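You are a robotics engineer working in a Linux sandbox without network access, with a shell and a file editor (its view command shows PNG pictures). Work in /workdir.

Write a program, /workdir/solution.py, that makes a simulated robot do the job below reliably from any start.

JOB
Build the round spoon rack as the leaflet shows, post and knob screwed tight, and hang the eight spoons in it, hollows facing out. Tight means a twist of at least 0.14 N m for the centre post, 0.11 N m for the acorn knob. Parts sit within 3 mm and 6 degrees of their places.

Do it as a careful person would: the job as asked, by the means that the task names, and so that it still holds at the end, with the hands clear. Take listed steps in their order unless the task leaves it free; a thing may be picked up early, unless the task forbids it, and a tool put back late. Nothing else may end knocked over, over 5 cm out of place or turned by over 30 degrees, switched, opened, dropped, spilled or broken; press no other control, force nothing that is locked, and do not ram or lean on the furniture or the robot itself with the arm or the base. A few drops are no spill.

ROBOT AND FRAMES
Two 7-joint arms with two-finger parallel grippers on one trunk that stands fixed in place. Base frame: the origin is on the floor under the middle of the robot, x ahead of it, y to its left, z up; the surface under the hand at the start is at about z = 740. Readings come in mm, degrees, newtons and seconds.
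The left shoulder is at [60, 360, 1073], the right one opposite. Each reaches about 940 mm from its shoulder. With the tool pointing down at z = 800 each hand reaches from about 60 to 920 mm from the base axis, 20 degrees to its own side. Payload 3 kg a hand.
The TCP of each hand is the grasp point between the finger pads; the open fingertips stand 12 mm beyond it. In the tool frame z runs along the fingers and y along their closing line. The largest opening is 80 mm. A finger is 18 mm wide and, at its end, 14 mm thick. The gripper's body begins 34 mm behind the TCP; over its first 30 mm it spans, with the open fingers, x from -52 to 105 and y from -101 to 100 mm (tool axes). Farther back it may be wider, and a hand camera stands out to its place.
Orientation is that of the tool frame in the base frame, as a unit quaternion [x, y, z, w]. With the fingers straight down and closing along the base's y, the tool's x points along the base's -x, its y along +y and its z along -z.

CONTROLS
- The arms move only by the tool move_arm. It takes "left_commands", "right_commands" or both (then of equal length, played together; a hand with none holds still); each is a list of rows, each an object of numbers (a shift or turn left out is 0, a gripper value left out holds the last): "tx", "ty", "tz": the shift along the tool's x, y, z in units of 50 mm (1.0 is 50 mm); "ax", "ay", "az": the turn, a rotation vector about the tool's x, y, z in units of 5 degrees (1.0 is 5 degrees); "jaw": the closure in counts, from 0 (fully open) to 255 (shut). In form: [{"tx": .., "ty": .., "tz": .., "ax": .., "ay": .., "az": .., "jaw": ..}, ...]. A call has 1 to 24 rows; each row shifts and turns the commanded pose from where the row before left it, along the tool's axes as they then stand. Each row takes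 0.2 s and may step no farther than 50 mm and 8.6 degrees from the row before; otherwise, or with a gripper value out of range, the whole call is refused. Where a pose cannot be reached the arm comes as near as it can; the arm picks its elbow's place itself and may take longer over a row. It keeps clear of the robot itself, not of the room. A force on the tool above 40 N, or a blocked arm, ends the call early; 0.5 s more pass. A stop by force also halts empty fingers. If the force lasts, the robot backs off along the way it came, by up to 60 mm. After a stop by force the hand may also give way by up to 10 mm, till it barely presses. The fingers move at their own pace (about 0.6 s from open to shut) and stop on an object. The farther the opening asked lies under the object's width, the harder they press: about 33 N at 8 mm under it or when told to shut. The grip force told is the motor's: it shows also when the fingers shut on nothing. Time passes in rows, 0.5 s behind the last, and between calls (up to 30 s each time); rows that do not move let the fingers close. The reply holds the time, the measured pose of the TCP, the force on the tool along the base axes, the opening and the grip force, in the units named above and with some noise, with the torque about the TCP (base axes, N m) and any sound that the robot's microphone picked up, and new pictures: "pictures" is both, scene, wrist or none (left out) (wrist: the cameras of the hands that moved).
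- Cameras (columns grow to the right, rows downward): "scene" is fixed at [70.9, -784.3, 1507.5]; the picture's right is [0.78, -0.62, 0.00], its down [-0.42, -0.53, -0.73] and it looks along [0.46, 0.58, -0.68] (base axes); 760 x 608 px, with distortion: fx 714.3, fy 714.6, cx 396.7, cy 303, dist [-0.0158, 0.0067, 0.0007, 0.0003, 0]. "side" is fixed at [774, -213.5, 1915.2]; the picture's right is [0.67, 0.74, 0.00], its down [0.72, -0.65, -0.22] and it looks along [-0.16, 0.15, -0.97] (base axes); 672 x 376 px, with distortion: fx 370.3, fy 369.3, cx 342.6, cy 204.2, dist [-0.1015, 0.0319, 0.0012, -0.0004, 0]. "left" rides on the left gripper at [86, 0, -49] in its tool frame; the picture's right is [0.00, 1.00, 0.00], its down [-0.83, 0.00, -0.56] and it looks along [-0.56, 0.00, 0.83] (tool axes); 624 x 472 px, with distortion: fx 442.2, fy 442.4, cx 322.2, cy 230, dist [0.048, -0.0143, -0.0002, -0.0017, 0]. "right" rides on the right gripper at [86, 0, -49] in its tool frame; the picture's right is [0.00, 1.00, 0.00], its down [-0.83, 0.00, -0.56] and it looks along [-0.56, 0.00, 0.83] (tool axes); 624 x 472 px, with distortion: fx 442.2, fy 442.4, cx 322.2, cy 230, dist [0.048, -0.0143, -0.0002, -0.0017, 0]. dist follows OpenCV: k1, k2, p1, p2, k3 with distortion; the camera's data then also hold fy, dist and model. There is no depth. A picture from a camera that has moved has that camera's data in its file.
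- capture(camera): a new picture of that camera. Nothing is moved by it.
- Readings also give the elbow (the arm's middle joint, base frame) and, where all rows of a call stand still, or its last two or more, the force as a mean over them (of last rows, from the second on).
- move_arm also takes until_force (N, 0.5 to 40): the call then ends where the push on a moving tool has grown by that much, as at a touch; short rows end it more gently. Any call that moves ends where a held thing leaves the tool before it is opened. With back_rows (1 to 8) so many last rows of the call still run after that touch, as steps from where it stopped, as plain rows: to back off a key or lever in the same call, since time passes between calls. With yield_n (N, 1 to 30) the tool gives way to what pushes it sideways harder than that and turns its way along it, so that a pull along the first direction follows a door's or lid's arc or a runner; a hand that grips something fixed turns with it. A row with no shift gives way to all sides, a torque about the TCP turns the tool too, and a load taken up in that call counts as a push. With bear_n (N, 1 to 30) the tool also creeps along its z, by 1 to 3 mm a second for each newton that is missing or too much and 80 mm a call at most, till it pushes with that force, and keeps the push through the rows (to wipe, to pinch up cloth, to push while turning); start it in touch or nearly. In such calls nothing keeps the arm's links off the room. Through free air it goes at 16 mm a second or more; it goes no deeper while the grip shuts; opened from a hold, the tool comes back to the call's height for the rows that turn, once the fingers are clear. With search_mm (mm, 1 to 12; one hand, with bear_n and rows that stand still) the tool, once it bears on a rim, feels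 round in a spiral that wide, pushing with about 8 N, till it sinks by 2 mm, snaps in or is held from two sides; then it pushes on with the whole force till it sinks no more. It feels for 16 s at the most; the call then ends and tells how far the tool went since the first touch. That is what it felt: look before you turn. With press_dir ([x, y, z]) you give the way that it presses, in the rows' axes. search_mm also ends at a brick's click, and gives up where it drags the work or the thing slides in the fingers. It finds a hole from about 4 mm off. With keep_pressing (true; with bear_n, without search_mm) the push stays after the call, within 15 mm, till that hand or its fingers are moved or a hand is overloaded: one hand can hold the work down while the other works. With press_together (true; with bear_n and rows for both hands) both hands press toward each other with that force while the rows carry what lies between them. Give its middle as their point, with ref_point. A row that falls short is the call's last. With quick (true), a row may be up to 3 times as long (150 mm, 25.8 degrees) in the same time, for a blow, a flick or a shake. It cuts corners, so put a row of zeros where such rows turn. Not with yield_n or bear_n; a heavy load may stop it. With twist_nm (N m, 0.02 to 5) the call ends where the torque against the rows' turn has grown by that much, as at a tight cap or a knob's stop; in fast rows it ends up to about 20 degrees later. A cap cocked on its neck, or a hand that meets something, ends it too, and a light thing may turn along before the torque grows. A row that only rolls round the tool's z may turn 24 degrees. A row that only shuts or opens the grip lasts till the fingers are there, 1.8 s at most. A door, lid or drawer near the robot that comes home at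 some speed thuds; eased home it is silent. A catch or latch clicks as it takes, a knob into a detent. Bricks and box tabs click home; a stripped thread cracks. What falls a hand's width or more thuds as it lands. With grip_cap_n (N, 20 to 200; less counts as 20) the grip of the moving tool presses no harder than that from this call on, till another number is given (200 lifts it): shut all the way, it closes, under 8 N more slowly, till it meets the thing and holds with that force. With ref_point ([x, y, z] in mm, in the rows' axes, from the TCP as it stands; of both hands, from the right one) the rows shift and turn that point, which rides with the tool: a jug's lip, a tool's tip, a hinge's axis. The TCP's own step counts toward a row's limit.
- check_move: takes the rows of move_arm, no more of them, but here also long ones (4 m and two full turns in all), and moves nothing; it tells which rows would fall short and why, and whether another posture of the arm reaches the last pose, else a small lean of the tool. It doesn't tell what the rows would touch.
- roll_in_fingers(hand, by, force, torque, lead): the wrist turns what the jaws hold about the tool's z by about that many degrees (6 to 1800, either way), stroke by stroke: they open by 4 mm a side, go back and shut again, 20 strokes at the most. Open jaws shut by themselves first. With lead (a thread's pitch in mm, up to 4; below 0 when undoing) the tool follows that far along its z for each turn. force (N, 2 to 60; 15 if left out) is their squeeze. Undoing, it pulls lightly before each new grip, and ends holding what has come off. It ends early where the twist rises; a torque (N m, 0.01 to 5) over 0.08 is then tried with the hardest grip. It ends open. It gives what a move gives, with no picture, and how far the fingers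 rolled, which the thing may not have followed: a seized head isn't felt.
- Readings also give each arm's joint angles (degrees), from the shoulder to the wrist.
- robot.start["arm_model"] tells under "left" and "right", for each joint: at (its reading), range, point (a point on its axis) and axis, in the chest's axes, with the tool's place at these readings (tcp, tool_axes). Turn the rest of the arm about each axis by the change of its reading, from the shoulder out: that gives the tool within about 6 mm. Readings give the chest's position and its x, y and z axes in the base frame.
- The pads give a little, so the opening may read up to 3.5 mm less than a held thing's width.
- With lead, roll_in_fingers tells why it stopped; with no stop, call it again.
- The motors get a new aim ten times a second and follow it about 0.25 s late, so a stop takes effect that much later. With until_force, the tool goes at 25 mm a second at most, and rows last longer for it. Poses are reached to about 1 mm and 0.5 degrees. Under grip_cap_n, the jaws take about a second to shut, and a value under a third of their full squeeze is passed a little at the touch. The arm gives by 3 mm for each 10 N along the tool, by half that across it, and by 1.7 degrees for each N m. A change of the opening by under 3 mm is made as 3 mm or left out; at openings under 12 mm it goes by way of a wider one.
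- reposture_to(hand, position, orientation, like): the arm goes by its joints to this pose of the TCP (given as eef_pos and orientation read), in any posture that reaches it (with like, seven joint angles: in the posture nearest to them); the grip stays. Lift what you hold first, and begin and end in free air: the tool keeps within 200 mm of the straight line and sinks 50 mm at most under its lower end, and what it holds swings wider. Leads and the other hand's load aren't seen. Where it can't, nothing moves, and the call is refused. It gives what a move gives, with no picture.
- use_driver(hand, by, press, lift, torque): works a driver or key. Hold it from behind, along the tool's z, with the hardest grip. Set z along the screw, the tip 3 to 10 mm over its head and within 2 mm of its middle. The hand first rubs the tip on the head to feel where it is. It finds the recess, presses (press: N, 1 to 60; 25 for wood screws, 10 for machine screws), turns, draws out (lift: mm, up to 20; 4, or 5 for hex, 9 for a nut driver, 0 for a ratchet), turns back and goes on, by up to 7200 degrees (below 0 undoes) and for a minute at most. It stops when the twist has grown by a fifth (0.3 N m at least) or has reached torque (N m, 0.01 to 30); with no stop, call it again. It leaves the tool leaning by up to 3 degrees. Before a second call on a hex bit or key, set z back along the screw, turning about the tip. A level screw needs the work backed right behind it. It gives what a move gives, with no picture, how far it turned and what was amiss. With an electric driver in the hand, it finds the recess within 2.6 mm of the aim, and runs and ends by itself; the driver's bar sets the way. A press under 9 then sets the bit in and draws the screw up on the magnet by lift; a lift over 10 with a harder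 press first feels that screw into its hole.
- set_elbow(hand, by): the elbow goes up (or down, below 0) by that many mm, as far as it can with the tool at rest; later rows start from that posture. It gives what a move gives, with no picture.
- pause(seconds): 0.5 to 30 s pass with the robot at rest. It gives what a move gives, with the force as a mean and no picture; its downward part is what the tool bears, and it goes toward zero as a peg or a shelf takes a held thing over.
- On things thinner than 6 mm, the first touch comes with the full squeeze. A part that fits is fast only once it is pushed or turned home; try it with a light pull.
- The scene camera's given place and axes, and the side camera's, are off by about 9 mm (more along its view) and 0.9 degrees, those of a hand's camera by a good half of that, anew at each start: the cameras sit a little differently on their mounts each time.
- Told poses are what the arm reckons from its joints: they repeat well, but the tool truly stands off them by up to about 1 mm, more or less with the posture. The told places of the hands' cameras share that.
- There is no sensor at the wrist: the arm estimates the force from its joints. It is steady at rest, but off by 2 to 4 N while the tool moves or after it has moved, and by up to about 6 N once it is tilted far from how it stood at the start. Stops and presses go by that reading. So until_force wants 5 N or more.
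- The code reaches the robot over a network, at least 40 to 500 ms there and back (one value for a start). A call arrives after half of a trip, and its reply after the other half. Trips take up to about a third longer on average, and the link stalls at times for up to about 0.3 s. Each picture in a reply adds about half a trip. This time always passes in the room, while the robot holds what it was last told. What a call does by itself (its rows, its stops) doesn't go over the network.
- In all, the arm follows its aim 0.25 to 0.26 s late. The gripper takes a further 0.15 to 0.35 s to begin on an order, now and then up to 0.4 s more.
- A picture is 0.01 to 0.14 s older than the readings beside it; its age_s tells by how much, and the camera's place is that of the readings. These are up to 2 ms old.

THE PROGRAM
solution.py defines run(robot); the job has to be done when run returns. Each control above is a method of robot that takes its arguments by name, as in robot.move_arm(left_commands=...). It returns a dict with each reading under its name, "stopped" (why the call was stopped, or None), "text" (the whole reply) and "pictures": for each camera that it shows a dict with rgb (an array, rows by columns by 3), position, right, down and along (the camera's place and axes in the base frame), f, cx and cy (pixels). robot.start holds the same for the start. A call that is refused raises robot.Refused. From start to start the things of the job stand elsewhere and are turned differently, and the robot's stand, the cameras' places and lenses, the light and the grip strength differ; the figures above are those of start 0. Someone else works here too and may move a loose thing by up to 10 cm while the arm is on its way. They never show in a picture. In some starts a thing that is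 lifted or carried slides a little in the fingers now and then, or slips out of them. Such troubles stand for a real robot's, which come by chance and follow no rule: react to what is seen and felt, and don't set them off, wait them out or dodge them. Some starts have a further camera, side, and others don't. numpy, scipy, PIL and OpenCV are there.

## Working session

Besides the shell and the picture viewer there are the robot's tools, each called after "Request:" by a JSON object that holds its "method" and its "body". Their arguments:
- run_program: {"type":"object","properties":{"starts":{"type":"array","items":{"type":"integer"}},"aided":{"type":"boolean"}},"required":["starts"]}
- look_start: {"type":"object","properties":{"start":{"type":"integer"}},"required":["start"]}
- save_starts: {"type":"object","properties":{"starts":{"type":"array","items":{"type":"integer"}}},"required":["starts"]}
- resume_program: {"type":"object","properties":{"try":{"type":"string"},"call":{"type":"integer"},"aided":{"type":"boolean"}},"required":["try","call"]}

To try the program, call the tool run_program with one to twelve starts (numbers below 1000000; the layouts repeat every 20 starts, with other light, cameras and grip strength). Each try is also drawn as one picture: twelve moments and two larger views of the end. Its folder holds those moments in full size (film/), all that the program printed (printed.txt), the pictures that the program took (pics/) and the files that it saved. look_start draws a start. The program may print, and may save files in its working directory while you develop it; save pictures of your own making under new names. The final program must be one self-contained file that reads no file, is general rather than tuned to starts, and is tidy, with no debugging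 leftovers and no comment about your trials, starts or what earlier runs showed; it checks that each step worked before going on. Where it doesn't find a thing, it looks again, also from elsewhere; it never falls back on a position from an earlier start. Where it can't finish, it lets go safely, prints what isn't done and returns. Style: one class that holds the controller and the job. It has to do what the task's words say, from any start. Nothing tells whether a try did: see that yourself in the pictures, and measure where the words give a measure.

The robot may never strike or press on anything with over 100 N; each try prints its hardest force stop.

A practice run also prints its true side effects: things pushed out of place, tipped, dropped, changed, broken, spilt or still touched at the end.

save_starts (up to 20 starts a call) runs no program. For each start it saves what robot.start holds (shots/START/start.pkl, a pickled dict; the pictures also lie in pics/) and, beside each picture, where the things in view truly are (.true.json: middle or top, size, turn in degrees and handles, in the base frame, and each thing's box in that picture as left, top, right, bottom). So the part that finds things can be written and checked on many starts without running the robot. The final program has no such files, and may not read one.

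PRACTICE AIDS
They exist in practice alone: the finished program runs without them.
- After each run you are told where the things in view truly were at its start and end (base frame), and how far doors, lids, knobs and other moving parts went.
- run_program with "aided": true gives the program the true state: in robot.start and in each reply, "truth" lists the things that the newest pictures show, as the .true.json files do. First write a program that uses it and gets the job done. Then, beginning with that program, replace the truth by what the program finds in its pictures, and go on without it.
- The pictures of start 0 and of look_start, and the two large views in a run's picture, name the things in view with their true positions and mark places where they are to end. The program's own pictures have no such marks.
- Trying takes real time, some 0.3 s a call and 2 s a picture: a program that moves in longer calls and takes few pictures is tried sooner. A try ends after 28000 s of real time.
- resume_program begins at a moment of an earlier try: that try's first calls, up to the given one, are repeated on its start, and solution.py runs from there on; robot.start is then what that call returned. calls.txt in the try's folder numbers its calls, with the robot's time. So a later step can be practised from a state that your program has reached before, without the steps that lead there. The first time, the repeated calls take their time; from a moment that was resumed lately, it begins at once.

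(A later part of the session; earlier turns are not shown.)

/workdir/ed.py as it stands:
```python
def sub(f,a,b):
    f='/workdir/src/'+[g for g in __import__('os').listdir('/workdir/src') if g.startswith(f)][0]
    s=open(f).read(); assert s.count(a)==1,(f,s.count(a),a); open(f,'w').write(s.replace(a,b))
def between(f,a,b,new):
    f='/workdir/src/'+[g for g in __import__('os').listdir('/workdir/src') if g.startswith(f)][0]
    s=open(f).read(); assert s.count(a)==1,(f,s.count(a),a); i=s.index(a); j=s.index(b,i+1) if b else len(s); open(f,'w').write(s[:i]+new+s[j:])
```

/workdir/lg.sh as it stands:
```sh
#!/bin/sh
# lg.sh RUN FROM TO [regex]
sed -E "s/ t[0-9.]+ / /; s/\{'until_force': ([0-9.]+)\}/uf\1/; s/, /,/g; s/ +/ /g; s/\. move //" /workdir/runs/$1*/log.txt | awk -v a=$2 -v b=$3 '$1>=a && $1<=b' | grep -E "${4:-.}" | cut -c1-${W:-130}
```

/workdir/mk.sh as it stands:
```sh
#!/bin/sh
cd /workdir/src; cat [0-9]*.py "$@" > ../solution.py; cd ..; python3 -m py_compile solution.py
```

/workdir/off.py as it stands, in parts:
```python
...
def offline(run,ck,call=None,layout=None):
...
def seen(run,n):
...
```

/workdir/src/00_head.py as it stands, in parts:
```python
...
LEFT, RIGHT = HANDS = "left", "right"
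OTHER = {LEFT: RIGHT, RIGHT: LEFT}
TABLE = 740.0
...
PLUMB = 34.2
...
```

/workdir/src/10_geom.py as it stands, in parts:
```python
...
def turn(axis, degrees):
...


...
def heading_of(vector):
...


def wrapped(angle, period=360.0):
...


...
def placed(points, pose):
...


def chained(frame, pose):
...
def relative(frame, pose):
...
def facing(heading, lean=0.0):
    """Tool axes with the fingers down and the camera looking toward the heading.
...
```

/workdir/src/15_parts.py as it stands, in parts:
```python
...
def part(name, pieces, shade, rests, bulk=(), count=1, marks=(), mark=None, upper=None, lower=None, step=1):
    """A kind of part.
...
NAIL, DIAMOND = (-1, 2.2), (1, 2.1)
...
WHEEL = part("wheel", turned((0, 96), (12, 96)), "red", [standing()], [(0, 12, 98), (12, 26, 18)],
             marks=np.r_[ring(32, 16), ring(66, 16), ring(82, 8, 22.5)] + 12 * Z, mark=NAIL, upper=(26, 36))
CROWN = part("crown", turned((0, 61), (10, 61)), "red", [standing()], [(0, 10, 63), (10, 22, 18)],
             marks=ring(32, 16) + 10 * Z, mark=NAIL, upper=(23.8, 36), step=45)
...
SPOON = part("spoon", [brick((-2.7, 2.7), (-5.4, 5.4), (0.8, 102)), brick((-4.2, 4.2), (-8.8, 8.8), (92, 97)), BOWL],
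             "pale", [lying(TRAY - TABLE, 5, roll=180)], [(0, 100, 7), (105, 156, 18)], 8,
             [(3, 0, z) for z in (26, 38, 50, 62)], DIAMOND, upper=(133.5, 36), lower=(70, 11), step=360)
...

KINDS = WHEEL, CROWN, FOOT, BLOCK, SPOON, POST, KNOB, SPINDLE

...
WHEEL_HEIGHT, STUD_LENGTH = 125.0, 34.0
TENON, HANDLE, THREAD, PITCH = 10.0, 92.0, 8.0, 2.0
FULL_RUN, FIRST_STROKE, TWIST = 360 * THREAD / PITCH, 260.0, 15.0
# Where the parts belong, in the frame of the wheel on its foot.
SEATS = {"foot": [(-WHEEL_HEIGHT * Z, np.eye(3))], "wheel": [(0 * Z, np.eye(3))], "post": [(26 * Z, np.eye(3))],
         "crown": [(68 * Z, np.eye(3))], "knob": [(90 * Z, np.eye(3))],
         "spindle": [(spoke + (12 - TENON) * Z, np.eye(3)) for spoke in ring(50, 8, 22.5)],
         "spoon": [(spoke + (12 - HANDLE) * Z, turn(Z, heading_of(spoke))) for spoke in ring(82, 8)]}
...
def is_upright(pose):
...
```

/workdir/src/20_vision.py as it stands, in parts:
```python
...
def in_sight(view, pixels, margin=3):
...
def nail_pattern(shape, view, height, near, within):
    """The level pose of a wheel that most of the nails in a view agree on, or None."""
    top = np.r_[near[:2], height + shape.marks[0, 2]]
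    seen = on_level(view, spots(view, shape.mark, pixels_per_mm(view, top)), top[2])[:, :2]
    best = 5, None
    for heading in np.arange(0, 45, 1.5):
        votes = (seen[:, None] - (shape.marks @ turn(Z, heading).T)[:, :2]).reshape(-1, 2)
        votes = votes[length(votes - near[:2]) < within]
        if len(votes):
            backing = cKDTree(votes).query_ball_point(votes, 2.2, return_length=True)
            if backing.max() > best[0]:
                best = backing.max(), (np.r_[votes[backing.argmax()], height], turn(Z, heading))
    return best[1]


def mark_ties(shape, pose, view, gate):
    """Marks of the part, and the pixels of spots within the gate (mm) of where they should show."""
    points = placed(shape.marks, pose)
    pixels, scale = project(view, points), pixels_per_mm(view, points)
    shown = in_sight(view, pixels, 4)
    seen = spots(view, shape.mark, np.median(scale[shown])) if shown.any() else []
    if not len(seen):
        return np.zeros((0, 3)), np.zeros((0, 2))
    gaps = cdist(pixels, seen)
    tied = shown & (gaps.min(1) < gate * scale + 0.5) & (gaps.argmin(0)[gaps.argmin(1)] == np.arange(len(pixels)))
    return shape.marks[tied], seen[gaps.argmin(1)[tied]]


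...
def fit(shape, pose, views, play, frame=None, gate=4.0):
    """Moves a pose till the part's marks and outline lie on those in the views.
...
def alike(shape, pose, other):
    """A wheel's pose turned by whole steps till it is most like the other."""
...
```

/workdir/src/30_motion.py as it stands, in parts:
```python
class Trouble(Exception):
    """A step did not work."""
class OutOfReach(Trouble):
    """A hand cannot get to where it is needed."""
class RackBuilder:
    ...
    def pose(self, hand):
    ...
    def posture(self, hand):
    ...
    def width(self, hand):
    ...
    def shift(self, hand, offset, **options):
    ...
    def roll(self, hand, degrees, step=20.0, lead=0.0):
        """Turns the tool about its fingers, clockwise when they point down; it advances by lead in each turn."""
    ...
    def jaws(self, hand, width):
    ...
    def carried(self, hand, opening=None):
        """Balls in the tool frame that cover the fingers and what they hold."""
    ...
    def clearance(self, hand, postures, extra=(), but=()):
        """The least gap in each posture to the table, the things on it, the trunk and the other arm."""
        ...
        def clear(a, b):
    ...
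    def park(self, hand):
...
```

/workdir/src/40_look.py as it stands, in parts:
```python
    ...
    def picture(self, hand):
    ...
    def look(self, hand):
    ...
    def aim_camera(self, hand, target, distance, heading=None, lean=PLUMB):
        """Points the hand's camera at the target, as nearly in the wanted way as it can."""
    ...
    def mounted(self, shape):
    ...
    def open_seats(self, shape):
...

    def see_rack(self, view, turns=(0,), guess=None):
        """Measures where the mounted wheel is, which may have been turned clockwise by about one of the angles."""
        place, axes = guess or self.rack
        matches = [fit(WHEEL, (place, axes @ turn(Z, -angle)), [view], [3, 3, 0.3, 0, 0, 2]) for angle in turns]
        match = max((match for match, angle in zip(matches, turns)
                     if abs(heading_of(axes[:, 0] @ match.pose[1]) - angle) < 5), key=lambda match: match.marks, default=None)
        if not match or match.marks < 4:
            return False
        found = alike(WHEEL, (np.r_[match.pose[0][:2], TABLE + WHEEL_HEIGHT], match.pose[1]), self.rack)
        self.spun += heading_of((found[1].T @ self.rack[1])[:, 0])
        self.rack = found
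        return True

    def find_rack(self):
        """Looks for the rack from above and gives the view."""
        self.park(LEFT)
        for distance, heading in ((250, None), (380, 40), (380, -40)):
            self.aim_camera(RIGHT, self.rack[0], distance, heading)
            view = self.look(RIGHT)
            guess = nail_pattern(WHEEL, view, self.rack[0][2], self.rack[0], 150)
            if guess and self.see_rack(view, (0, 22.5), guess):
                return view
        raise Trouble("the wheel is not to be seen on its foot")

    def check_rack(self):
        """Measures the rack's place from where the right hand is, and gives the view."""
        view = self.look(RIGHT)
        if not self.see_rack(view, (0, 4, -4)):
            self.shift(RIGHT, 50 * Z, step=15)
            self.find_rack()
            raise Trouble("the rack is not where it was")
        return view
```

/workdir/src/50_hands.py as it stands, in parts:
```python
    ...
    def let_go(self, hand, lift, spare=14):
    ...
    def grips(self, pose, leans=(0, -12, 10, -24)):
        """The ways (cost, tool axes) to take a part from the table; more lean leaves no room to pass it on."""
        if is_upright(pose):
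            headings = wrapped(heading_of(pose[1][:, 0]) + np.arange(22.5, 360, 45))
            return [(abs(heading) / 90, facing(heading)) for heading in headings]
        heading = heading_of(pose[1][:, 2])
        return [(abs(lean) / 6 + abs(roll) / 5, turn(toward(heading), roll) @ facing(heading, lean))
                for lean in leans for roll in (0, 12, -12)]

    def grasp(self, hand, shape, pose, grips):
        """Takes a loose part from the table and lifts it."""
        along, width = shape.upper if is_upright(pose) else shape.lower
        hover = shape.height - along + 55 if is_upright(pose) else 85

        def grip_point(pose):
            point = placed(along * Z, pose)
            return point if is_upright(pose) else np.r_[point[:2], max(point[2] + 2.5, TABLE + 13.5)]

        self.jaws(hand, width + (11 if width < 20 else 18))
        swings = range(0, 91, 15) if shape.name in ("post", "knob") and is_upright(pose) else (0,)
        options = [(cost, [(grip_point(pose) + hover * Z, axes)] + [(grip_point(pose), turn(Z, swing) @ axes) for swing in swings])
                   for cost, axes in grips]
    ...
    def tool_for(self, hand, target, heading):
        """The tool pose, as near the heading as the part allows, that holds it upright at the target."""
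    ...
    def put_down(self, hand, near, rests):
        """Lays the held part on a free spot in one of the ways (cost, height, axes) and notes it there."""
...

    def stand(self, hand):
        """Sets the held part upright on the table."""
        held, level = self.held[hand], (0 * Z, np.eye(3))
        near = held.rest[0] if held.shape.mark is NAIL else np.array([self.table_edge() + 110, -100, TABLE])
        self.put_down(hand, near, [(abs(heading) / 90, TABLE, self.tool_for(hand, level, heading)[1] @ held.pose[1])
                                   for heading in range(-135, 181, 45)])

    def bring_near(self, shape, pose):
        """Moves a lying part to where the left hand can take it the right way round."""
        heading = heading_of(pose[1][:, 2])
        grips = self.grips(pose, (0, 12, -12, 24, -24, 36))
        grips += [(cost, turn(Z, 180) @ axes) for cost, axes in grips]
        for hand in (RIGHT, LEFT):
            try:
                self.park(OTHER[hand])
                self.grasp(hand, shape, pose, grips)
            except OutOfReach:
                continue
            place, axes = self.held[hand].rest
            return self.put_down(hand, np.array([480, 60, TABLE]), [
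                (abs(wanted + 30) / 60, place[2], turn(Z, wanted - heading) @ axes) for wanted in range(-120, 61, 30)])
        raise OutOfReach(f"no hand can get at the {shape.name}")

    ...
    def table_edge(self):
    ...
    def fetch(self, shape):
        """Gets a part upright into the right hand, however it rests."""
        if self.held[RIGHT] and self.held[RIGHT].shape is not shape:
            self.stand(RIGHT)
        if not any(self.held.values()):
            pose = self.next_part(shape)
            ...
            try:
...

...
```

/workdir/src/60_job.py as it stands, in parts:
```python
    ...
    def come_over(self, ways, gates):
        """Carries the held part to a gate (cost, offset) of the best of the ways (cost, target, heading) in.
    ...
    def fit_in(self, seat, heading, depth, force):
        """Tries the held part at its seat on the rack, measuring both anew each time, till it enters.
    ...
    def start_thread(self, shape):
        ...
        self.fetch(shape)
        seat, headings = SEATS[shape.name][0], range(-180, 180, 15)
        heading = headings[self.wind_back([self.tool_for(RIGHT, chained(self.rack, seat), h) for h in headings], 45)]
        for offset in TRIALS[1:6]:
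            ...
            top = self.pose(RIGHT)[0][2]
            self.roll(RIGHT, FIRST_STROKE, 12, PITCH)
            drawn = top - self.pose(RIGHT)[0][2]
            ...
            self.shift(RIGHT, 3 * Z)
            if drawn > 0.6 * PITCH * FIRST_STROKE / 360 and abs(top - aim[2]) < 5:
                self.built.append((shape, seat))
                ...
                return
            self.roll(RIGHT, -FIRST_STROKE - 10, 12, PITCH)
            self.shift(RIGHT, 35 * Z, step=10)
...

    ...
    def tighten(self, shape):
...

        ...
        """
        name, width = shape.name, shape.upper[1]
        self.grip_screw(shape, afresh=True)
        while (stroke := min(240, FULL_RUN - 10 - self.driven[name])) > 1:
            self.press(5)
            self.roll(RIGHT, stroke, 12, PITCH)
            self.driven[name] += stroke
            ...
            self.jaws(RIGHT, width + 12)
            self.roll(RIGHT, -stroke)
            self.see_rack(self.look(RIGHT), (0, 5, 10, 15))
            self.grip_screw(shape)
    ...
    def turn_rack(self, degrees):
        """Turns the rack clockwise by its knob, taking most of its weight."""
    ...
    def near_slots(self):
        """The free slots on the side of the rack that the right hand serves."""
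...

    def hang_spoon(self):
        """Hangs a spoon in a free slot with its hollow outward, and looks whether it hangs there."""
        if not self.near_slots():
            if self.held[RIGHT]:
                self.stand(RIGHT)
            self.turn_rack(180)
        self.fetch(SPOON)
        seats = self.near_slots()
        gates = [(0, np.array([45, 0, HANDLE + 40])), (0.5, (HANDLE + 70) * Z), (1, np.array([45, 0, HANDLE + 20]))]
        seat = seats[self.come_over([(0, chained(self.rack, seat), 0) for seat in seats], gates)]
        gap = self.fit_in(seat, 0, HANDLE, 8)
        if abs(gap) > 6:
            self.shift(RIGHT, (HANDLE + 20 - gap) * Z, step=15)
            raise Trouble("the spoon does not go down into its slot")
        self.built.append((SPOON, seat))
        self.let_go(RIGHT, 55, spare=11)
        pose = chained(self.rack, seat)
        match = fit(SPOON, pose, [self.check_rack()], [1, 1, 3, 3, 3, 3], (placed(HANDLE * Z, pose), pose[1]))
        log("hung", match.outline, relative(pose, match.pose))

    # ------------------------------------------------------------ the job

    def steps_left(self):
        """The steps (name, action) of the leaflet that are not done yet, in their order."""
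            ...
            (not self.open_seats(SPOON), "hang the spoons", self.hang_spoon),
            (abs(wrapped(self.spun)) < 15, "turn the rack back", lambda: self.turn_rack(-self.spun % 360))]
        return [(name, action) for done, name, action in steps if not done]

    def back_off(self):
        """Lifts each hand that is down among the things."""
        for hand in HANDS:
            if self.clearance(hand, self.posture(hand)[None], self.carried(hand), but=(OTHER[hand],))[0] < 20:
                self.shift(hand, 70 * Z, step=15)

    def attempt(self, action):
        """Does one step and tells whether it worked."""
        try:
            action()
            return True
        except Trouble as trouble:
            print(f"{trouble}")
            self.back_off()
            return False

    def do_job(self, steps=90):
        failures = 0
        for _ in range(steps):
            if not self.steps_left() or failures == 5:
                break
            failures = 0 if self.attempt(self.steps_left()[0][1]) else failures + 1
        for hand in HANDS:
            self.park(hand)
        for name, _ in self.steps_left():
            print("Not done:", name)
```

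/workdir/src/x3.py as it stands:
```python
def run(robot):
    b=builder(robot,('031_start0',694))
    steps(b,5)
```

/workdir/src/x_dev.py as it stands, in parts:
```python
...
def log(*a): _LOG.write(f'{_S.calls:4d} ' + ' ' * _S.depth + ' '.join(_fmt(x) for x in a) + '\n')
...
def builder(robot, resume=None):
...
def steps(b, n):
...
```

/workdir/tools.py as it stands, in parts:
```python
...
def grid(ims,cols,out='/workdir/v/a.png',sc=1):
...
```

View /workdir/v/a.png

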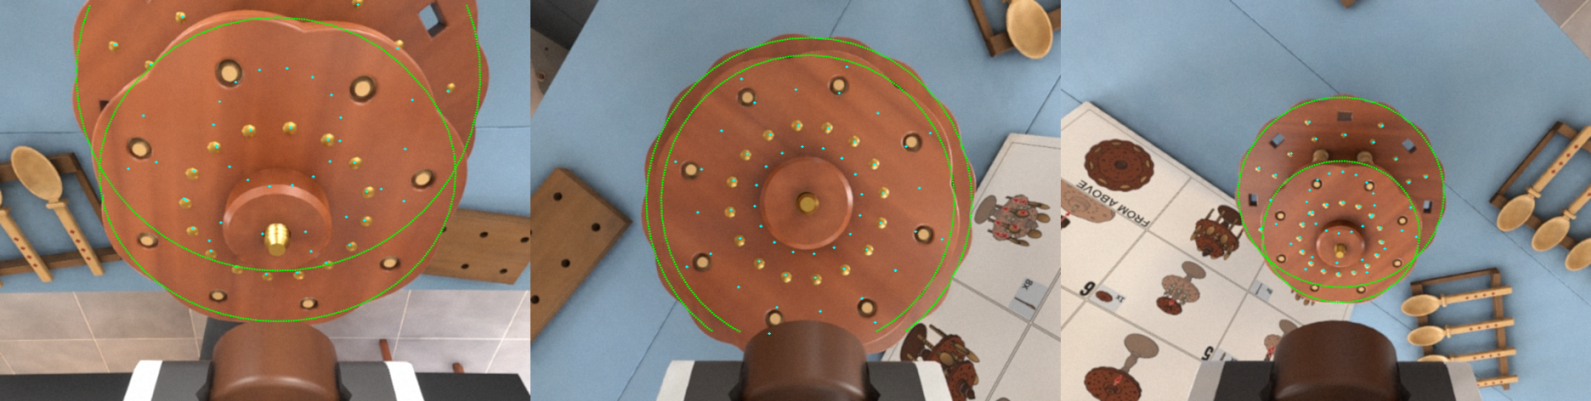

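```bash
cd /workdir && python3 - <<'EOF'
exec(open('ed.py').read())
sub('15','''KINDS = WHEEL,''','''# The nails that show once the crown is on.
CAGE = part("cage", WHEEL.pieces, "red", [], marks=np.r_[CROWN.marks + 68 * Z, WHEEL.marks[16:]], mark=NAIL)

KINDS = WHEEL,''')
between('40','''    def see_rack(self''','''    def check_rack''','''    def see_rack(self, view, turns=(0,), guess=None):
        """Measures where the mounted wheel is, which may have been turned clockwise by about one of the angles."""
        def off(axes, other):
            return heading_of(other[:, 0] @ axes)

        place, axes = guess or self.rack
        shape = CAGE if self.mounted(CROWN) else WHEEL
        matches = [fit(shape, (place, axes @ turn(Z, -angle)), [view], [3, 3, 0.3, 0, 0, 2]) for angle in turns]
        matches = [match for match, angle in zip(matches, turns)
                   if match.marks >= 4 and abs(off(match.pose[1], axes) - angle) < 5]
        if not matches:
            return False
        place, axes = max(matches, key=lambda match: match.marks - abs(wrapped(off(match.pose[1], self.rack[1]), 45)) / 30).pose
        found = alike(WHEEL, (np.r_[place[:2], TABLE + WHEEL_HEIGHT], axes), self.rack)
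        self.spun += off(found[1], self.rack[1])
        self.rack = found
        return True

    def find_rack(self):
        """Looks for the rack from above, or at a slant under its crown, and gives the view."""
        shape, lean, more = (CAGE, 15, 90) if self.mounted(CROWN) else (WHEEL, PLUMB, 0)
        self.park(LEFT)
        for distance, heading in ((250 + more, None), (400, 40), (400, -40)):
            self.aim_camera(RIGHT, self.rack[0], distance, heading, lean)
            view = self.look(RIGHT)
            guess = nail_pattern(shape, view, self.rack[0][2], self.rack[0], 150)
            if guess and self.see_rack(view, (0, 22.5), guess):
                return view
        raise Trouble("the wheel is not to be seen on its foot")

''')
sub('20','''        votes = (seen[:, None] - (shape.marks @ turn(Z, heading).T)[:, :2]).reshape(-1, 2)''','''        votes = (seen[:, None] - (level @ turn(Z, heading).T)[:, :2]).reshape(-1, 2)''')
sub('20','''    top = np.r_[near[:2], height + shape.marks[0, 2]]
''','''    level = shape.marks[shape.marks[:, 2] == shape.marks[0, 2]]
    top = np.r_[near[:2], height + level[0, 2]]
''')
EOF
cat > t.py <<'EOF'
exec(open('tools.py').read()); exec(open('off.py').read())
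b=offline('032_start0',694)
for n in (711,714,716):
    v=seen('032_start0',n); r=b.rack
    print(b.see_rack(v,(0,4,-4)),b.rack[0],heading_of(b.rack[1][:,0])); b.rack=r
    g=nail_pattern(CAGE,v,865,r[0],150); print(b.see_rack(v,(0,22.5),g),b.rack[0],heading_of(b.rack[1][:,0])); b.rack=r
EOF
python3 t.py; ./mk.sh x_dev.py x3.py
```

```text
True [696.25 -98.04 865.  ] -53.100633999888764
True [696.25 -98.04 865.  ] -53.09729657729047
True [695.68 -98.25 865.  ] -53.013511007047676
True [695.68 -98.25 865.  ] -53.008021386279296
True [695.83 -98.13 865.  ] -53.07454978525512
True [695.83 -98.13 865.  ] -53.067401048648925
```

Request:
{"method": "resume_program", "body": {"try": "031_start0", "call": 694}}

```text
start 0: the program ran to its end; ended at 1367 s after 245 calls; force stops 0; side effects: none; picture: runs/033_start0/film.png
truly, at the start (base frame, mm): spoon rack foot middle [692.0, -95.0, 819.0], turned 74.0 degrees; large spoon wheel middle [703.0, -312.0, 753.0], turned -96.0 degrees; small crown wheel middle [563.0, -565.0, 751.0], turned 16.0 degrees; boxwood spindle middle [498.0, -210.0, 784.0], turned -99.0 degrees; boxwood spindle middle [491.0, -252.0, 784.0], turned -99.0 degrees; boxwood spindle middle [484.0, -293.0, 784.0], turned -99.0 degrees; boxwood spindle middle [478.0, -335.0, 784.0], turned -99.0 degrees; boxwood spindle middle [541.0, -218.0, 784.0], turned -99.0 degrees; boxwood spindle middle [535.0, -259.0, 784.0], turned -99.0 degrees; boxwood spindle middle [528.0, -300.0, 784.0], turned -99.0 degrees; boxwood spindle middle [521.0, -342.0, 784.0], turned -99.0 degrees; boxwood spoon middle [529.0, 280.0, 756.0], turned -81.0 degrees; boxwood spoon middle [538.0, 223.0, 756.0], turned -81.0 degrees; boxwood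 spoon middle [547.0, 165.0, 756.0], turned -81.0 degrees; boxwood spoon middle [555.0, 108.0, 756.0], turned -81.0 degrees; boxwood spoon middle [853.0, 296.0, 756.0], turned -127.0 degrees
truly, at the end (base frame, mm): spoon rack foot middle [697.0, -97.0, 819.0], turned 35.0 degrees; large spoon wheel middle [697.0, -97.0, 878.0], turned -125.0 degrees; small crown wheel middle [697.0, -97.0, 944.0], turned -80.0 degrees; boxwood spindle middle [739.0, -69.0, 905.0], turned 134.0 degrees; boxwood spindle middle [746.0, -107.0, 905.0], turned 20.0 degrees; boxwood spindle middle [724.0, -139.0, 905.0], turned 21.0 degrees; boxwood spindle middle [687.0, -146.0, 905.0], turned -23.0 degrees; boxwood spindle middle [655.0, -124.0, 905.0], turned -63.0 degrees; boxwood spindle middle [648.0, -86.0, 905.0], turned -111.0 degrees; boxwood spindle middle [670.0, -55.0, 905.0], turned -161.0 degrees; boxwood spindle middle [708.0, -48.0, 905.0], turned 154.0 degrees; boxwood spoon middle [529.0, 280.0, 756.0], turned -81.0 degrees; boxwood spoon middle [538.0, 223.0, 756.0], turned -81.0 degrees; boxwood spoon middle [547.0, 165.0, 756.0], turned -81.0 degrees; boxwood spoon middle [555.0, 108.0, 756.0], turned -81.0 degrees; boxwood spoon middle [853.0, 296.0, 756.0], turned -127.0 degrees
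the knob is not tight yet
the knob is not tight yet
the knob is not tight yet
```

```bash
cd /workdir; ./lg.sh 033 708 760 ' r \[|top|twist|> (sta|tig|grip)' | sed -E 's/STOP.*/STOP/; s/q\[.*,(-?[0-9]+)\]/q7=\1/' | cut -c1-110; ./lg.sh 033 760 990 'twist|!' | awk '{printf "%s:%s ", $1, $3}'
```

```text
 708 r [616.0,-443.7,820.9] F[-0.5,1.1,0.9] Tz-0.01 w25.3 q7=-98 
 709 . repo r [709.5,-190.9,992.4] F[-2.7,2.4,-1.0] Tz0.05 w25.3 q7=-138 
 710 . repo r [694.7,-97.9,1015.6] F[-1.9,2.6,1.6] Tz0.06 w25.3 q7=-151 
 712 r [695.2,-98.6,992.4] F[-1.3,1.8,2.5] Tz0.13 w25.3 q7=-152 uf14 
 713 r [695.9,-97.9,987.5] F[-1.6,1.1,2.0] Tz0.12 w25.3 q7=-152 uf14 
 714 r [695.3,-98.4,984.0] F[-2.8,2.5,0.9] Tz0.0 w25.3 q7=-152 uf14 
 715 r [695.6,-97.9,978.4] F[-0.9,5.3,1.8] Tz0.01 w25.3 q7=-151 uf6 STOP
 716 r [695.6,-97.9,978.4] F[-1.4,4.9,1.8] Tz0.03 w25.3 q7=-151 uf6 STOP
 717 r [695.5,-97.9,978.4] F[-0.3,5.3,2.7] Tz0.06 w25.3 q7=-151 
 718 r [695.6,-97.9,978.4] F[-2.6,4.2,7.8] Tz0.08 w25.3 q7=-151 
 719 r [695.8,-98.3,977.3] F[-2.4,2.0,7.1] Tz-0.01 w25.3 q7=94 
 719 top -0.30 1.10
 720 r [695.8,-98.3,977.3] F[-0.7,2.3,4.5] Tz-0.02 w25.3 q7=95 
 721 r [695.5,-98.0,976.7] F[-1.8,1.9,1.2] Tz0.0 w39.4 q7=95 
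 722 r [695.4,-97.9,1022.3] F[-2.0,0.4,-1.9] Tz0.19 w39.4 q7=96 
 722 > tighten knob
 722 > grip_screw knob afresh=True
 723 r [695.4,-98.0,1022.0] F[-1.6,0.5,-1.7] Tz0.14 w42.2 q7=96 
 724 . repo r [702.1,-111.2,1037.7] F[-1.3,3.7,0.8] Tz0.17 w42.2 q7=-32 
 725 . repo r [696.1,-98.3,1027.3] F[0.2,2.7,1.0] Tz0.01 w42.2 q7=-156 
 727 r [695.5,-98.4,977.3] F[-0.8,1.3,0.3] Tz0.05 w42.2 q7=-155 
 728 r [695.5,-98.2,977.3] F[-0.4,1.5,0.6] Tz0.05 w26.6 q7=-155 
 729 r [695.6,-98.2,977.3] F[-1.8,0.6,5.4] Tz0.06 w26.6 q7=-155 
 730 r [696.0,-98.3,976.5] F[-5.4,0.8,7.1] Tz0.05 w26.6 q7=71 
 731 r [695.9,-98.3,976.5] F[-3.5,1.0,1.5] Tz0.06 w26.6 q7=71 
 732 r [695.9,-98.3,976.5] F[-3.2,1.3,1.2] Tz0.04 w40.5 q7=71 
 733 r [696.0,-98.5,977.0] F[-0.9,4.5,0.5] Tz0.12 w40.5 q7=-156 
 734 > grip_screw knob
 735 r [695.8,-98.4,976.6] F[-0.7,4.9,-0.2] Tz0.08 w40.5 q7=-156 
 736 r [695.8,-98.1,976.6] F[-0.9,5.3,-0.1] Tz0.11 w25.3 q7=-156 
 737 r [695.8,-98.1,976.6] F[-2.3,4.4,4.7] Tz0.11 w25.3 q7=-156 
 738 r [696.0,-97.9,975.5] F[-3.1,2.0,6.7] Tz-0.02 w25.3 q7=71 
 739 r [695.9,-97.9,975.5] F[-1.6,2.5,1.7] Tz-0.04 w25.3 q7=71 
 740 r [695.9,-97.9,975.4] F[-2.1,2.9,1.2] Tz-0.01 w40.3 q7=71 
 741 r [695.7,-98.6,975.4] F[-1.4,0.8,-0.8] Tz-0.03 w40.3 q7=-156 
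 742 > grip_screw knob
 743 r [695.7,-98.5,975.5] F[0.2,1.1,-0.8] Tz0.06 w40.3 q7=-156 
 744 r [695.8,-98.0,974.2] F[-0.2,3.6,0.3] Tz0.02 w26.9 q7=-156 
 745 r [695.8,-97.9,974.2] F[-2.0,2.7,5.4] Tz0.01 w26.9 q7=-156 
 746 r [696.1,-98.0,973.4] F[-3.0,3.7,5.0] Tz0.1 w26.7 q7=70 
 747 r [696.0,-98.0,973.4] F[-1.8,3.9,0.2] Tz0.08 w26.7 q7=70 
 748 r [696.0,-98.1,973.4] F[-1.5,3.7,-0.3] Tz0.08 w39.7 q7=70 
 749 r [696.2,-98.8,973.5] F[-2.6,2.3,0.9] Tz0.08 w39.7 q7=-156 
 750 > grip_screw knob
 751 r [696.1,-98.6,973.4] F[-3.1,2.5,0.4] Tz0.05 w39.7 q7=-156 
 752 r [695.8,-98.0,973.6] F[-1.9,2.6,0.5] Tz0.05 w27.0 q7=-156 
 753 r [695.9,-98.0,973.6] F[-3.6,1.9,5.8] Tz0.07 w27.0 q7=-156 
 754 r [695.7,-97.8,972.6] F[-0.3,2.1,7.5] Tz-0.02 w27.0 q7=70 
 755 r [695.7,-97.8,972.7] F[0.9,2.5,2.4] Tz-0.02 w27.0 q7=70 
 756 r [695.6,-97.7,972.6] F[0.1,2.2,1.4] Tz-0.03 w40.0 q7=70 
 757 r [695.8,-98.1,972.6] F[-2.1,3.1,-0.5] Tz0.09 w40.0 q7=-157 
 758 > grip_screw knob
 759 r [695.8,-98.2,972.8] F[-2.0,2.3,-0.2] Tz-0.01 w40.0 q7=-156 
 760 r [695.8,-97.9,972.9] F[-2.2,2.9,0.0] Tz0.03 w25.3 q7=-156 
771:0.04 773:-0.07 775:-0.09 778:0.19 781:-0.06 783:-0.11 785:0.18 788:-0.04 791:-0.04 793:0.15 795:-0.11 798:-0.06 801:0.20 803:-0.09 805:-0.19 808:0.40 812:tighten 820:0.07 822:-0.04 824:-0.13 827:0.49 830:0.03 832:-0.08 834:0.12 837:-0.02 840:-0.09 842:0.17 844:-0.14 847:-0.17 850:0.25 852:-0.15 854:-0.13 857:0.40 861:tighten 869:0.02 871:-0.03 873:-0.03 876:0.05 879:0.06 881:-0.09 883:0.10 886:0.17 889:-0.08 891:0.18 893:0.03 896:0.31 899:0.39 901:0.58 903:-0.01 906:0.29 910:tighten 918:-0.07 920:0.01 922:0.09 925:13.79 928:12.31 930:14.01 932:14.53 935:15.28 
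```

```bash
cd /workdir && python3 - <<'EOF'
exec(open('ed.py').read())
sub('15','''TENON, HANDLE, THREAD, PITCH = 10.0, 92.0, 8.0, 2.0
FULL_RUN, FIRST_STROKE, TWIST = 360 * THREAD / PITCH, 260.0, 15.0
''','''TENON, HANDLE, THREAD = 10.0, 92.0, 8.0
# The pitch of each thread and the angle through which it runs to its stop.
THREADS = {"post": (2.0, 1440.0), "knob": (1.25, 2160.0)}
FIRST_STROKE, TWIST = 260.0, 15.0
''')
sub('60','''        seat, headings = SEATS[shape.name][0], range(-180, 180, 15)
''','''        seat, (pitch, _), headings = SEATS[shape.name][0], THREADS[shape.name], range(-180, 180, 15)
''')
sub('60','''self.roll(RIGHT, FIRST_STROKE, 12, PITCH)''','''self.roll(RIGHT, FIRST_STROKE, 12, pitch)''')
sub('60','''if drawn > 0.6 * PITCH * FIRST''','''if drawn > 0.5 * pitch * FIRST''')
sub('60','''-FIRST_STROKE - 10, 12, PITCH)''','''-FIRST_STROKE - 10, 12, pitch)''')
sub('60','''        along, width = shape.upper
        grip = SEATS[shape.name][0][0] + (along + PITCH / 360 * max(0, FULL_RUN - self.driven[shape.name])) * Z
''','''        (along, width), (pitch, run) = shape.upper, THREADS[shape.name]
        grip = SEATS[shape.name][0][0] + (along + pitch / 360 * max(0, run - self.driven[shape.name])) * Z
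''')
sub('60','''        name, width = shape.name, shape.upper[1]
''','''        name, width, (pitch, run) = shape.name, shape.upper[1], THREADS[shape.name]
''')
sub('60','''min(240, FULL_RUN - 10 - self.driven[name])) > 1:''','''min(240, run - self.driven[name])) > 1:''')
sub('60','''self.roll(RIGHT, stroke, 12, PITCH)''','''self.roll(RIGHT, stroke, 16, pitch)''')
sub('60','''            self.roll(RIGHT, -stroke)
''','''            self.roll(RIGHT, -stroke, 23.5)
''')
EOF
grep -n "PITCH\|FULL_RUN" src/[0-9]*.py; ./mk.sh x_dev.py x3.py
```

```text
(no output)
```

Request:
{"method": "resume_program", "body": {"try": "031_start0", "call": 694}}

```text
start 0: the program ran to its end; ended at 1436 s after 234 calls; force stops 0; side effects: none; picture: runs/034_start0/film.png
truly, at the start (base frame, mm): spoon rack foot middle [692.0, -95.0, 819.0], turned 74.0 degrees; large spoon wheel middle [703.0, -312.0, 753.0], turned -96.0 degrees; small crown wheel middle [563.0, -565.0, 751.0], turned 16.0 degrees; boxwood spindle middle [498.0, -210.0, 784.0], turned -99.0 degrees; boxwood spindle middle [491.0, -252.0, 784.0], turned -99.0 degrees; boxwood spindle middle [484.0, -293.0, 784.0], turned -99.0 degrees; boxwood spindle middle [478.0, -335.0, 784.0], turned -99.0 degrees; boxwood spindle middle [541.0, -218.0, 784.0], turned -99.0 degrees; boxwood spindle middle [535.0, -259.0, 784.0], turned -99.0 degrees; boxwood spindle middle [528.0, -300.0, 784.0], turned -99.0 degrees; boxwood spindle middle [521.0, -342.0, 784.0], turned -99.0 degrees; boxwood spoon middle [529.0, 280.0, 756.0], turned -81.0 degrees; boxwood spoon middle [538.0, 223.0, 756.0], turned -81.0 degrees; boxwood spoon middle [547.0, 165.0, 756.0], turned -81.0 degrees; boxwood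 spoon middle [555.0, 108.0, 756.0], turned -81.0 degrees; boxwood spoon middle [853.0, 296.0, 756.0], turned -127.0 degrees
truly, at the end (base frame, mm): spoon rack foot middle [698.0, -98.0, 819.0], turned -5.0 degrees; large spoon wheel middle [697.0, -98.0, 878.0], turned -164.0 degrees; small crown wheel middle [697.0, -98.0, 944.0], turned -119.0 degrees; boxwood spindle middle [747.0, -103.0, 905.0], turned 95.0 degrees; boxwood spindle middle [728.0, -137.0, 905.0], turned -20.0 degrees; boxwood spindle middle [692.0, -148.0, 905.0], turned -18.0 degrees; boxwood spindle middle [658.0, -129.0, 905.0], turned -62.0 degrees; boxwood spindle middle [648.0, -92.0, 905.0], turned -103.0 degrees; boxwood spindle middle [666.0, -59.0, 905.0], turned -150.0 degrees; boxwood spindle middle [703.0, -48.0, 905.0], turned 160.0 degrees; boxwood spindle middle [736.0, -67.0, 905.0], turned 115.0 degrees; boxwood spoon middle [616.0, -121.0, 863.0], turned 106.0 degrees; boxwood spoon middle [656.0, -171.0, 863.0], turned 151.0 degrees; boxwood spoon middle [624.0, -57.0, 863.0], turned 61.0 degrees; boxwood spoon middle [555.0, 108.0, 756.0], turned -81.0 degrees; boxwood spoon middle [853.0, 296.0, 756.0], turned -127.0 degrees
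```

```bash
cd /workdir; ./lg.sh 034 700 990 'twist|!' | awk '{printf "%s:%s ", $1, $3}'; echo; W=170 ./lg.sh 034 790 990 'wall|hung|see_load =|insert =|lower =|come_over =|present'
```

```text
795:2.62 797:13.73 799:14.21 802:16.23 805:14.55 807:15.02 809:15.02 812:16.49 
 816 wall 368 cpu 15 {'move_arm': 316,'reposture_to': 20,'capture': 16}
 830 > present
 832 < present = -105
 833 < see_load = {pose=([476.8,-9.9,835.7],<x-105.7 z[1.4,5.3,57.0]>) marks=2 outline=0.70 worth=0.85}
 843 < come_over = 0
 845 < see_load = {pose=([619.7,-117.5,903.0],<x-165.2 z[-3.5,-1.5,57.2]>) marks=0 outline=0.81 worth=0.79}
 850 < lower = -0.19
 850 < insert = -0.19
 853 hung 0.69 ([0.3,-1.0,0.9],<x-0.0 z[-1.8,0.2,57.3]>)
 853 wall 485 cpu 27 {'move_arm': 373,'reposture_to': 63,'capture': 19}
 867 > present
 869 < present = -105
 870 < see_load = {pose=([478.4,-9.4,835.8],<x-105.7 z[1.0,5.8,57.0]>) marks=2 outline=0.72 worth=0.86}
 881 < come_over = 0
 883 < see_load = {pose=([656.3,-166.2,903.5],<x-120.1 z[-1.7,-4.2,57.1]>) marks=0 outline=0.80 worth=0.78}
 888 < lower = 0.78
 888 < insert = 0.78
 891 hung 0.67 ([0.4,-0.6,0.8],<x-0.2 z[-2.0,0.2,57.3]>)
 891 wall 607 cpu 40 {'move_arm': 437,'reposture_to': 103,'capture': 23}
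 905 > present
 907 < present = -105
 908 < see_load = {pose=([479.0,-8.4,836.2],<x-104.9 z[0.5,5.0,57.1]>) marks=2 outline=0.64 worth=0.79}
 918 < come_over = 2
 920 < see_load = {pose=([629.0,-56.3,902.2],<x149.2 z[-3.6,1.1,57.2]>) marks=0 outline=0.79 worth=0.79}
 925 < lower = -0.20
 925 < insert = -0.20
 928 hung 0.68 ([0.7,-0.3,0.8],<x0.9 z[-2.4,0.3,57.3]>)
 928 wall 724 cpu 53 {'move_arm': 496,'reposture_to': 145,'capture': 26}
```

View /workdir/runs/034_start0/film.png

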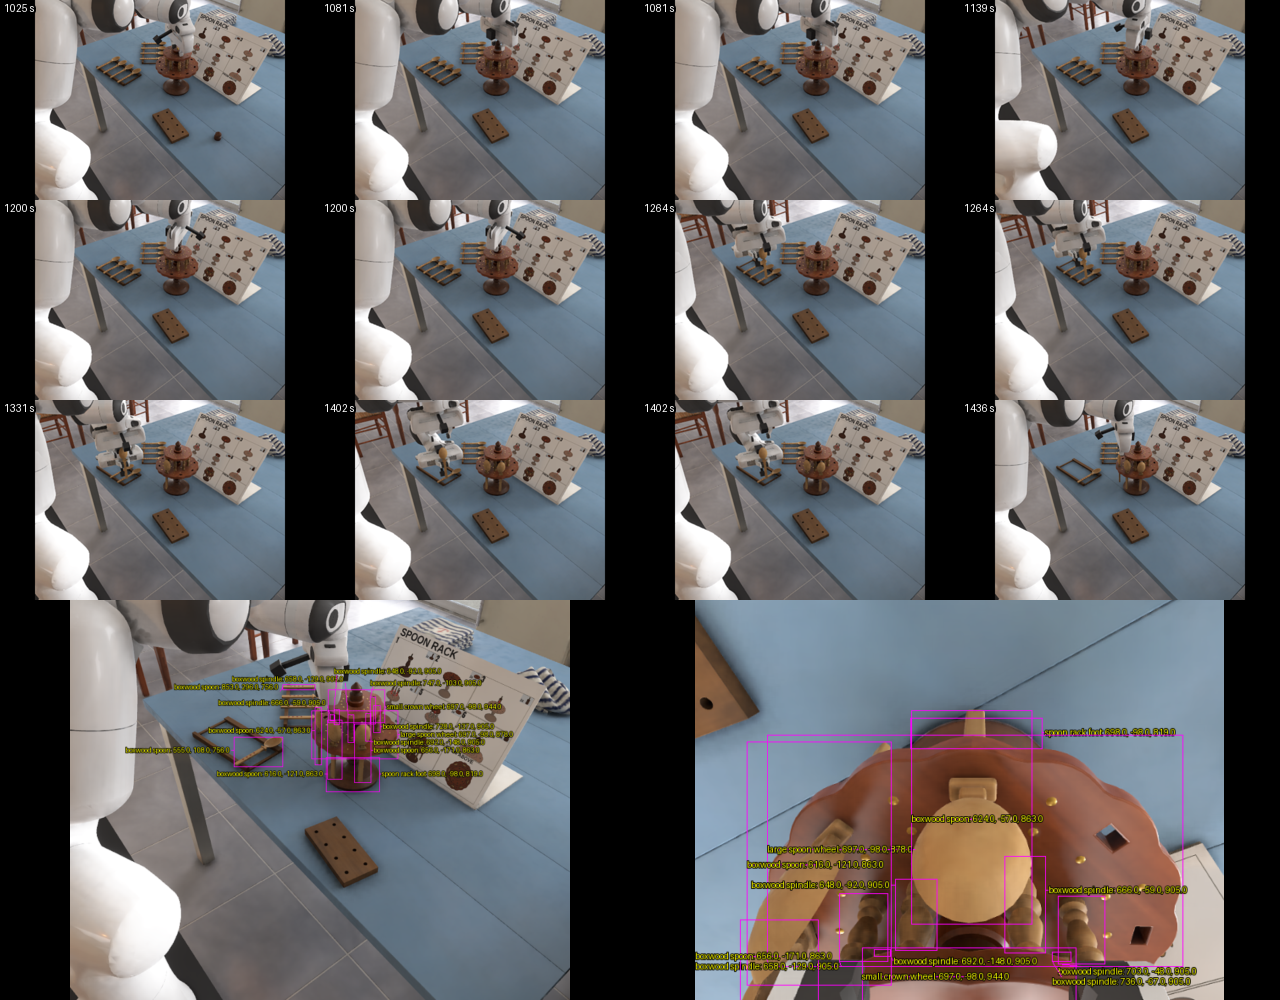

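```bash
cd /workdir && ls runs/034_start0/film; python3 -c "
from PIL import Image
import glob
f=sorted(glob.glob('runs/034_start0/film/*'))
im=Image.open([x for x in f if 'scene' in x or True][-1]); print(im.size)
ims=[Image.open(x) for x in f if x.endswith('png') or x.endswith('jpg')]
a=ims[11].crop((330,130,520,320)).resize((760,760),Image.BICUBIC).point(lambda v:255*(v/255)**.7); a.save('v/a.png')"
```

```text
00_1025s.png
01_1081s.png
02_1081s.png
03_1139s.png
04_1200s.png
05_1200s.png
06_1264s.png
07_1264s.png
08_1331s.png
09_1402s.png
10_1402s.png
11_1436s.png
(640, 400)
```

View /workdir/v/a.png

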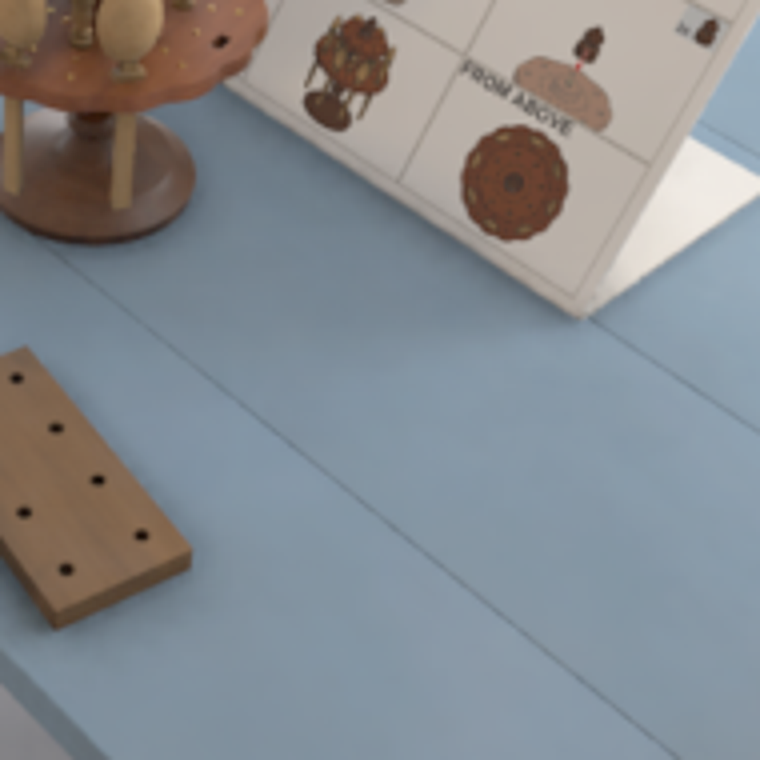

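```bash
cd /workdir && W=200 ./lg.sh 034 816 845 'grasp|close_on|see_load'; cat > t.py <<'EOF'
exec(open('tools.py').read()); exec(open('off.py').read())
b=offline('034_start0',816)
print([(p[0],p[1][2,0]) for p in b.loose['spoon']])
import glob
ns=sorted(int(f.split('/p')[-1][:-4]) for f in glob.glob('runs/034_start0/p*.pkl')); ns=[n for n in ns if 816<n<850]; print(ns)
grid([seen('034_start0',n).picture['rgb'] for n in ns],3,sc=.8)
EOF
python3 t.py
```

```text
 818 > grasp left spoon ([452.0,270.6,767.2],<x-91.0 z[56.8,7.8,-0.2]>) ((0.00,<x-172.1 z[0.0,0.0,-57.3]>),(2.40,<x-172.1 z[-1.6,11.8,-56.0]>),(2.40,<x-172.1 z[1.6,-11.8,-56.0]>),(2.00,<x-172.1 z[11.8
 826 > close_on left spoon ([452.7,268.7,763.0],<x-96.0 z[56.7,8.5,-0.5]>) 70 11
 833 > see_load left view833
 833 < see_load = {pose=([476.8,-9.9,835.7],<x-105.7 z[1.4,5.3,57.0]>) marks=2 outline=0.70 worth=0.85}
 838 > close_on right spoon ([476.8,-9.9,835.7],<x-105.7 z[1.4,5.3,57.0]>) 133.50 36
 845 > see_load right view845
 845 < see_load = {pose=([619.7,-117.5,903.0],<x-165.2 z[-3.5,-1.5,57.2]>) marks=0 outline=0.81 worth=0.79}
[(array([756.  , 297.59, 765.09]), np.float64(-0.9999479867243956)), (array([792.77, 342.99, 759.29]), np.float64(-0.9992373434716532)), (array([685.94, 204.97, 760.79]), np.float64(-0.9996858177618648)), (array([720.39, 250.97, 761.93]), np.float64(-0.999940292296377)), (array([478.07,  95.15, 761.93]), np.float64(-0.9991371699877242)), (array([469.71, 150.91, 760.79]), np.float64(-0.9992080204385105)), (array([460.27, 214.64, 765.69]), np.float64(-0.9995398145738563)), (array([452.05, 270.56, 767.21]), np.float64(-0.999739886116423))]
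[822, 833, 845]
```

View /workdir/v/a.png

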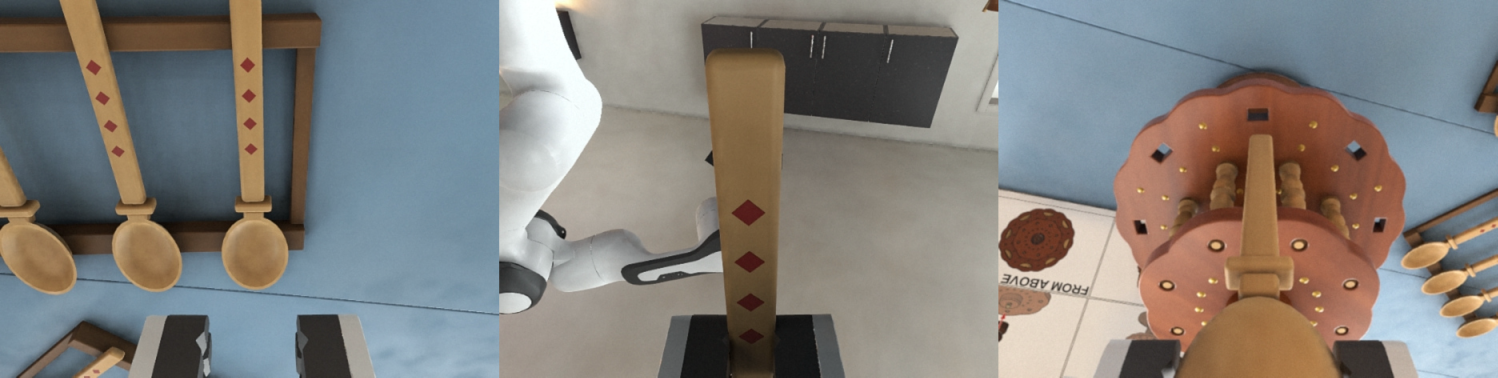

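```bash
cd /workdir && python3 - <<'EOF'
exec(open('ed.py').read())
sub('20','''    shown = in_sight(view, pixels, 4)
''','''    shown = in_sight(view, pixels, 4) & ((view.position - points) @ pose[1][:, 2 if shape.mark is NAIL else 0] > 0)
''')
between('50','''    def stand(self, hand):''','''    def bring_near''','''    def set_down(self, hand):
        """Sets the held part on the table: as it lay, or upright, or at a slant if it is too slim to stand."""
        held, level = self.held[hand], (0 * Z, np.eye(3))
        place, axes = held.rest
        near = place if held.shape.mark is NAIL else np.array([self.table_edge() + 110, -100, TABLE])
        headings = range(-135, 181, 45)
        if not is_upright(held.rest):
            self.put_down(hand, np.array([480, 60, TABLE]), [
                (abs(heading + 30) / 60, place[2], turn(Z, heading - heading_of(axes[:, 2])) @ axes)
                for heading in range(-120, 61, 30)])
        elif held.shape.shade == "pale":
            slant = np.degrees(np.arccos(50 / held.shape.upper[0]))
            self.put_down(hand, near, [(0, TABLE + 2, facing(heading, slant) @ held.pose[1]) for heading in headings])
            self.stale = True
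        else:
            self.put_down(hand, near, [(abs(heading) / 90, TABLE, self.tool_for(hand, level, heading)[1] @ held.pose[1])
                                       for heading in headings])

''')
between('50','''        heading = heading_of(pose[1][:, 2])
        grips = self.grips(pose, (0, 12''','''        raise OutOfReach(f"no hand can''','''        grips = self.grips(pose, (0, 12, -12, 24, -24, 36))
        grips += [(cost, turn(Z, 180) @ axes) for cost, axes in grips]
        for hand in (RIGHT, LEFT):
            try:
                self.park(OTHER[hand])
                self.grasp(hand, shape, pose, grips)
            except OutOfReach:
                continue
            return self.set_down(hand)
''')
import re
for f in ('src/50_hands.py','src/60_job.py'):
    s=open(f).read(); open(f,'w').write(s.replace('self.stand(RIGHT)','self.set_down(RIGHT)'))
between('60','''    def hang_spoon''','''    # ------------------------------------------------------------ the job''','''    def hang_spoon(self):
        """Hangs a spoon in a free slot with its hollow outward, and looks whether it hangs there."""
        if not self.near_slots() and not any(self.held.values()):
            return self.turn_rack(180)
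        self.fetch(SPOON)
        seats = self.near_slots() or self.open_seats(SPOON)
        gates = [(0, np.array([45, 0, HANDLE + 40])), (0.5, (HANDLE + 70) * Z), (1, np.array([45, 0, HANDLE + 20]))]
        seat = seats[self.come_over([(0, chained(self.rack, seat), 0) for seat in seats], gates)]
        gap = self.fit_in(seat, 0, HANDLE, 8)
        if abs(gap) > 6:
            self.shift(RIGHT, (HANDLE + 20 - gap) * Z, step=15)
            raise Trouble("the spoon does not go down into its slot")
        self.let_go(RIGHT, 55, spare=11)
        pose = chained(self.rack, seat)
        match = fit(SPOON, pose, [self.look(RIGHT)], [1, 1, 3, 3, 3, 3], (placed(HANDLE * Z, pose), pose[1]))
        log("hung", match.outline, relative(pose, match.pose))
        if match.outline < 0.35:
            self.stale = True
            raise Trouble("the spoon does not hang in its slot")
        self.built.append((SPOON, seat))

''')
between('60','''    def back_off''',None,'''    def back_off(self):
        """Lets go of the rack and lifts each hand that is down among the things."""
        for hand in HANDS:
            if not self.held[hand] and self.now[hand + "_grip_force"] > 5:
                self.jaws(hand, self.width(hand) + 12)
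            if self.clearance(hand, self.posture(hand)[None], self.carried(hand), but=(OTHER[hand],))[0] < 20:
                self.shift(hand, 70 * Z, step=15)

    def attempt(self, action):
        """Does one step and tells whether it worked."""
        for step in (action, self.back_off):
            try:
                step()
                return step is action
            except (Trouble, self.robot.Refused) as trouble:
                print(f"Trouble: {trouble}.")
        return False

    def do_job(self):
        """Works through the leaflet, trying a failed step anew, and ends with both hands empty and clear."""
        failures = 0
        for _ in range(80):
            if not self.steps_left() or failures == 6:
                break
            failures = 0 if self.attempt(self.steps_left()[0][1]) else failures + 1
        for hand in HANDS:
            if self.held[hand]:
                self.attempt(lambda: self.set_down(hand))
        for hand in HANDS:
            self.attempt(lambda: self.park(hand))
        left = [name for name, _ in self.steps_left()]
        print("Not done: " + "; ".join(left) + "." if left else "The rack is built and its eight spoons hang in it.")
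''')
sub('60','''(abs(wrapped(self.spun)) < 15,''','''(abs(wrapped(self.spun)) < 20,''')
EOF
cat > src/x3.py <<'EOF'
def run(robot):
    b=builder(robot)
    steps(b,2)
EOF
./mk.sh x_dev.py x3.py; (for i in $(seq 1 12); do sleep 20; top -bn1 | head -12 | tail -6; done > top.txt 2>&1 &)
```

```text
(no output)
```

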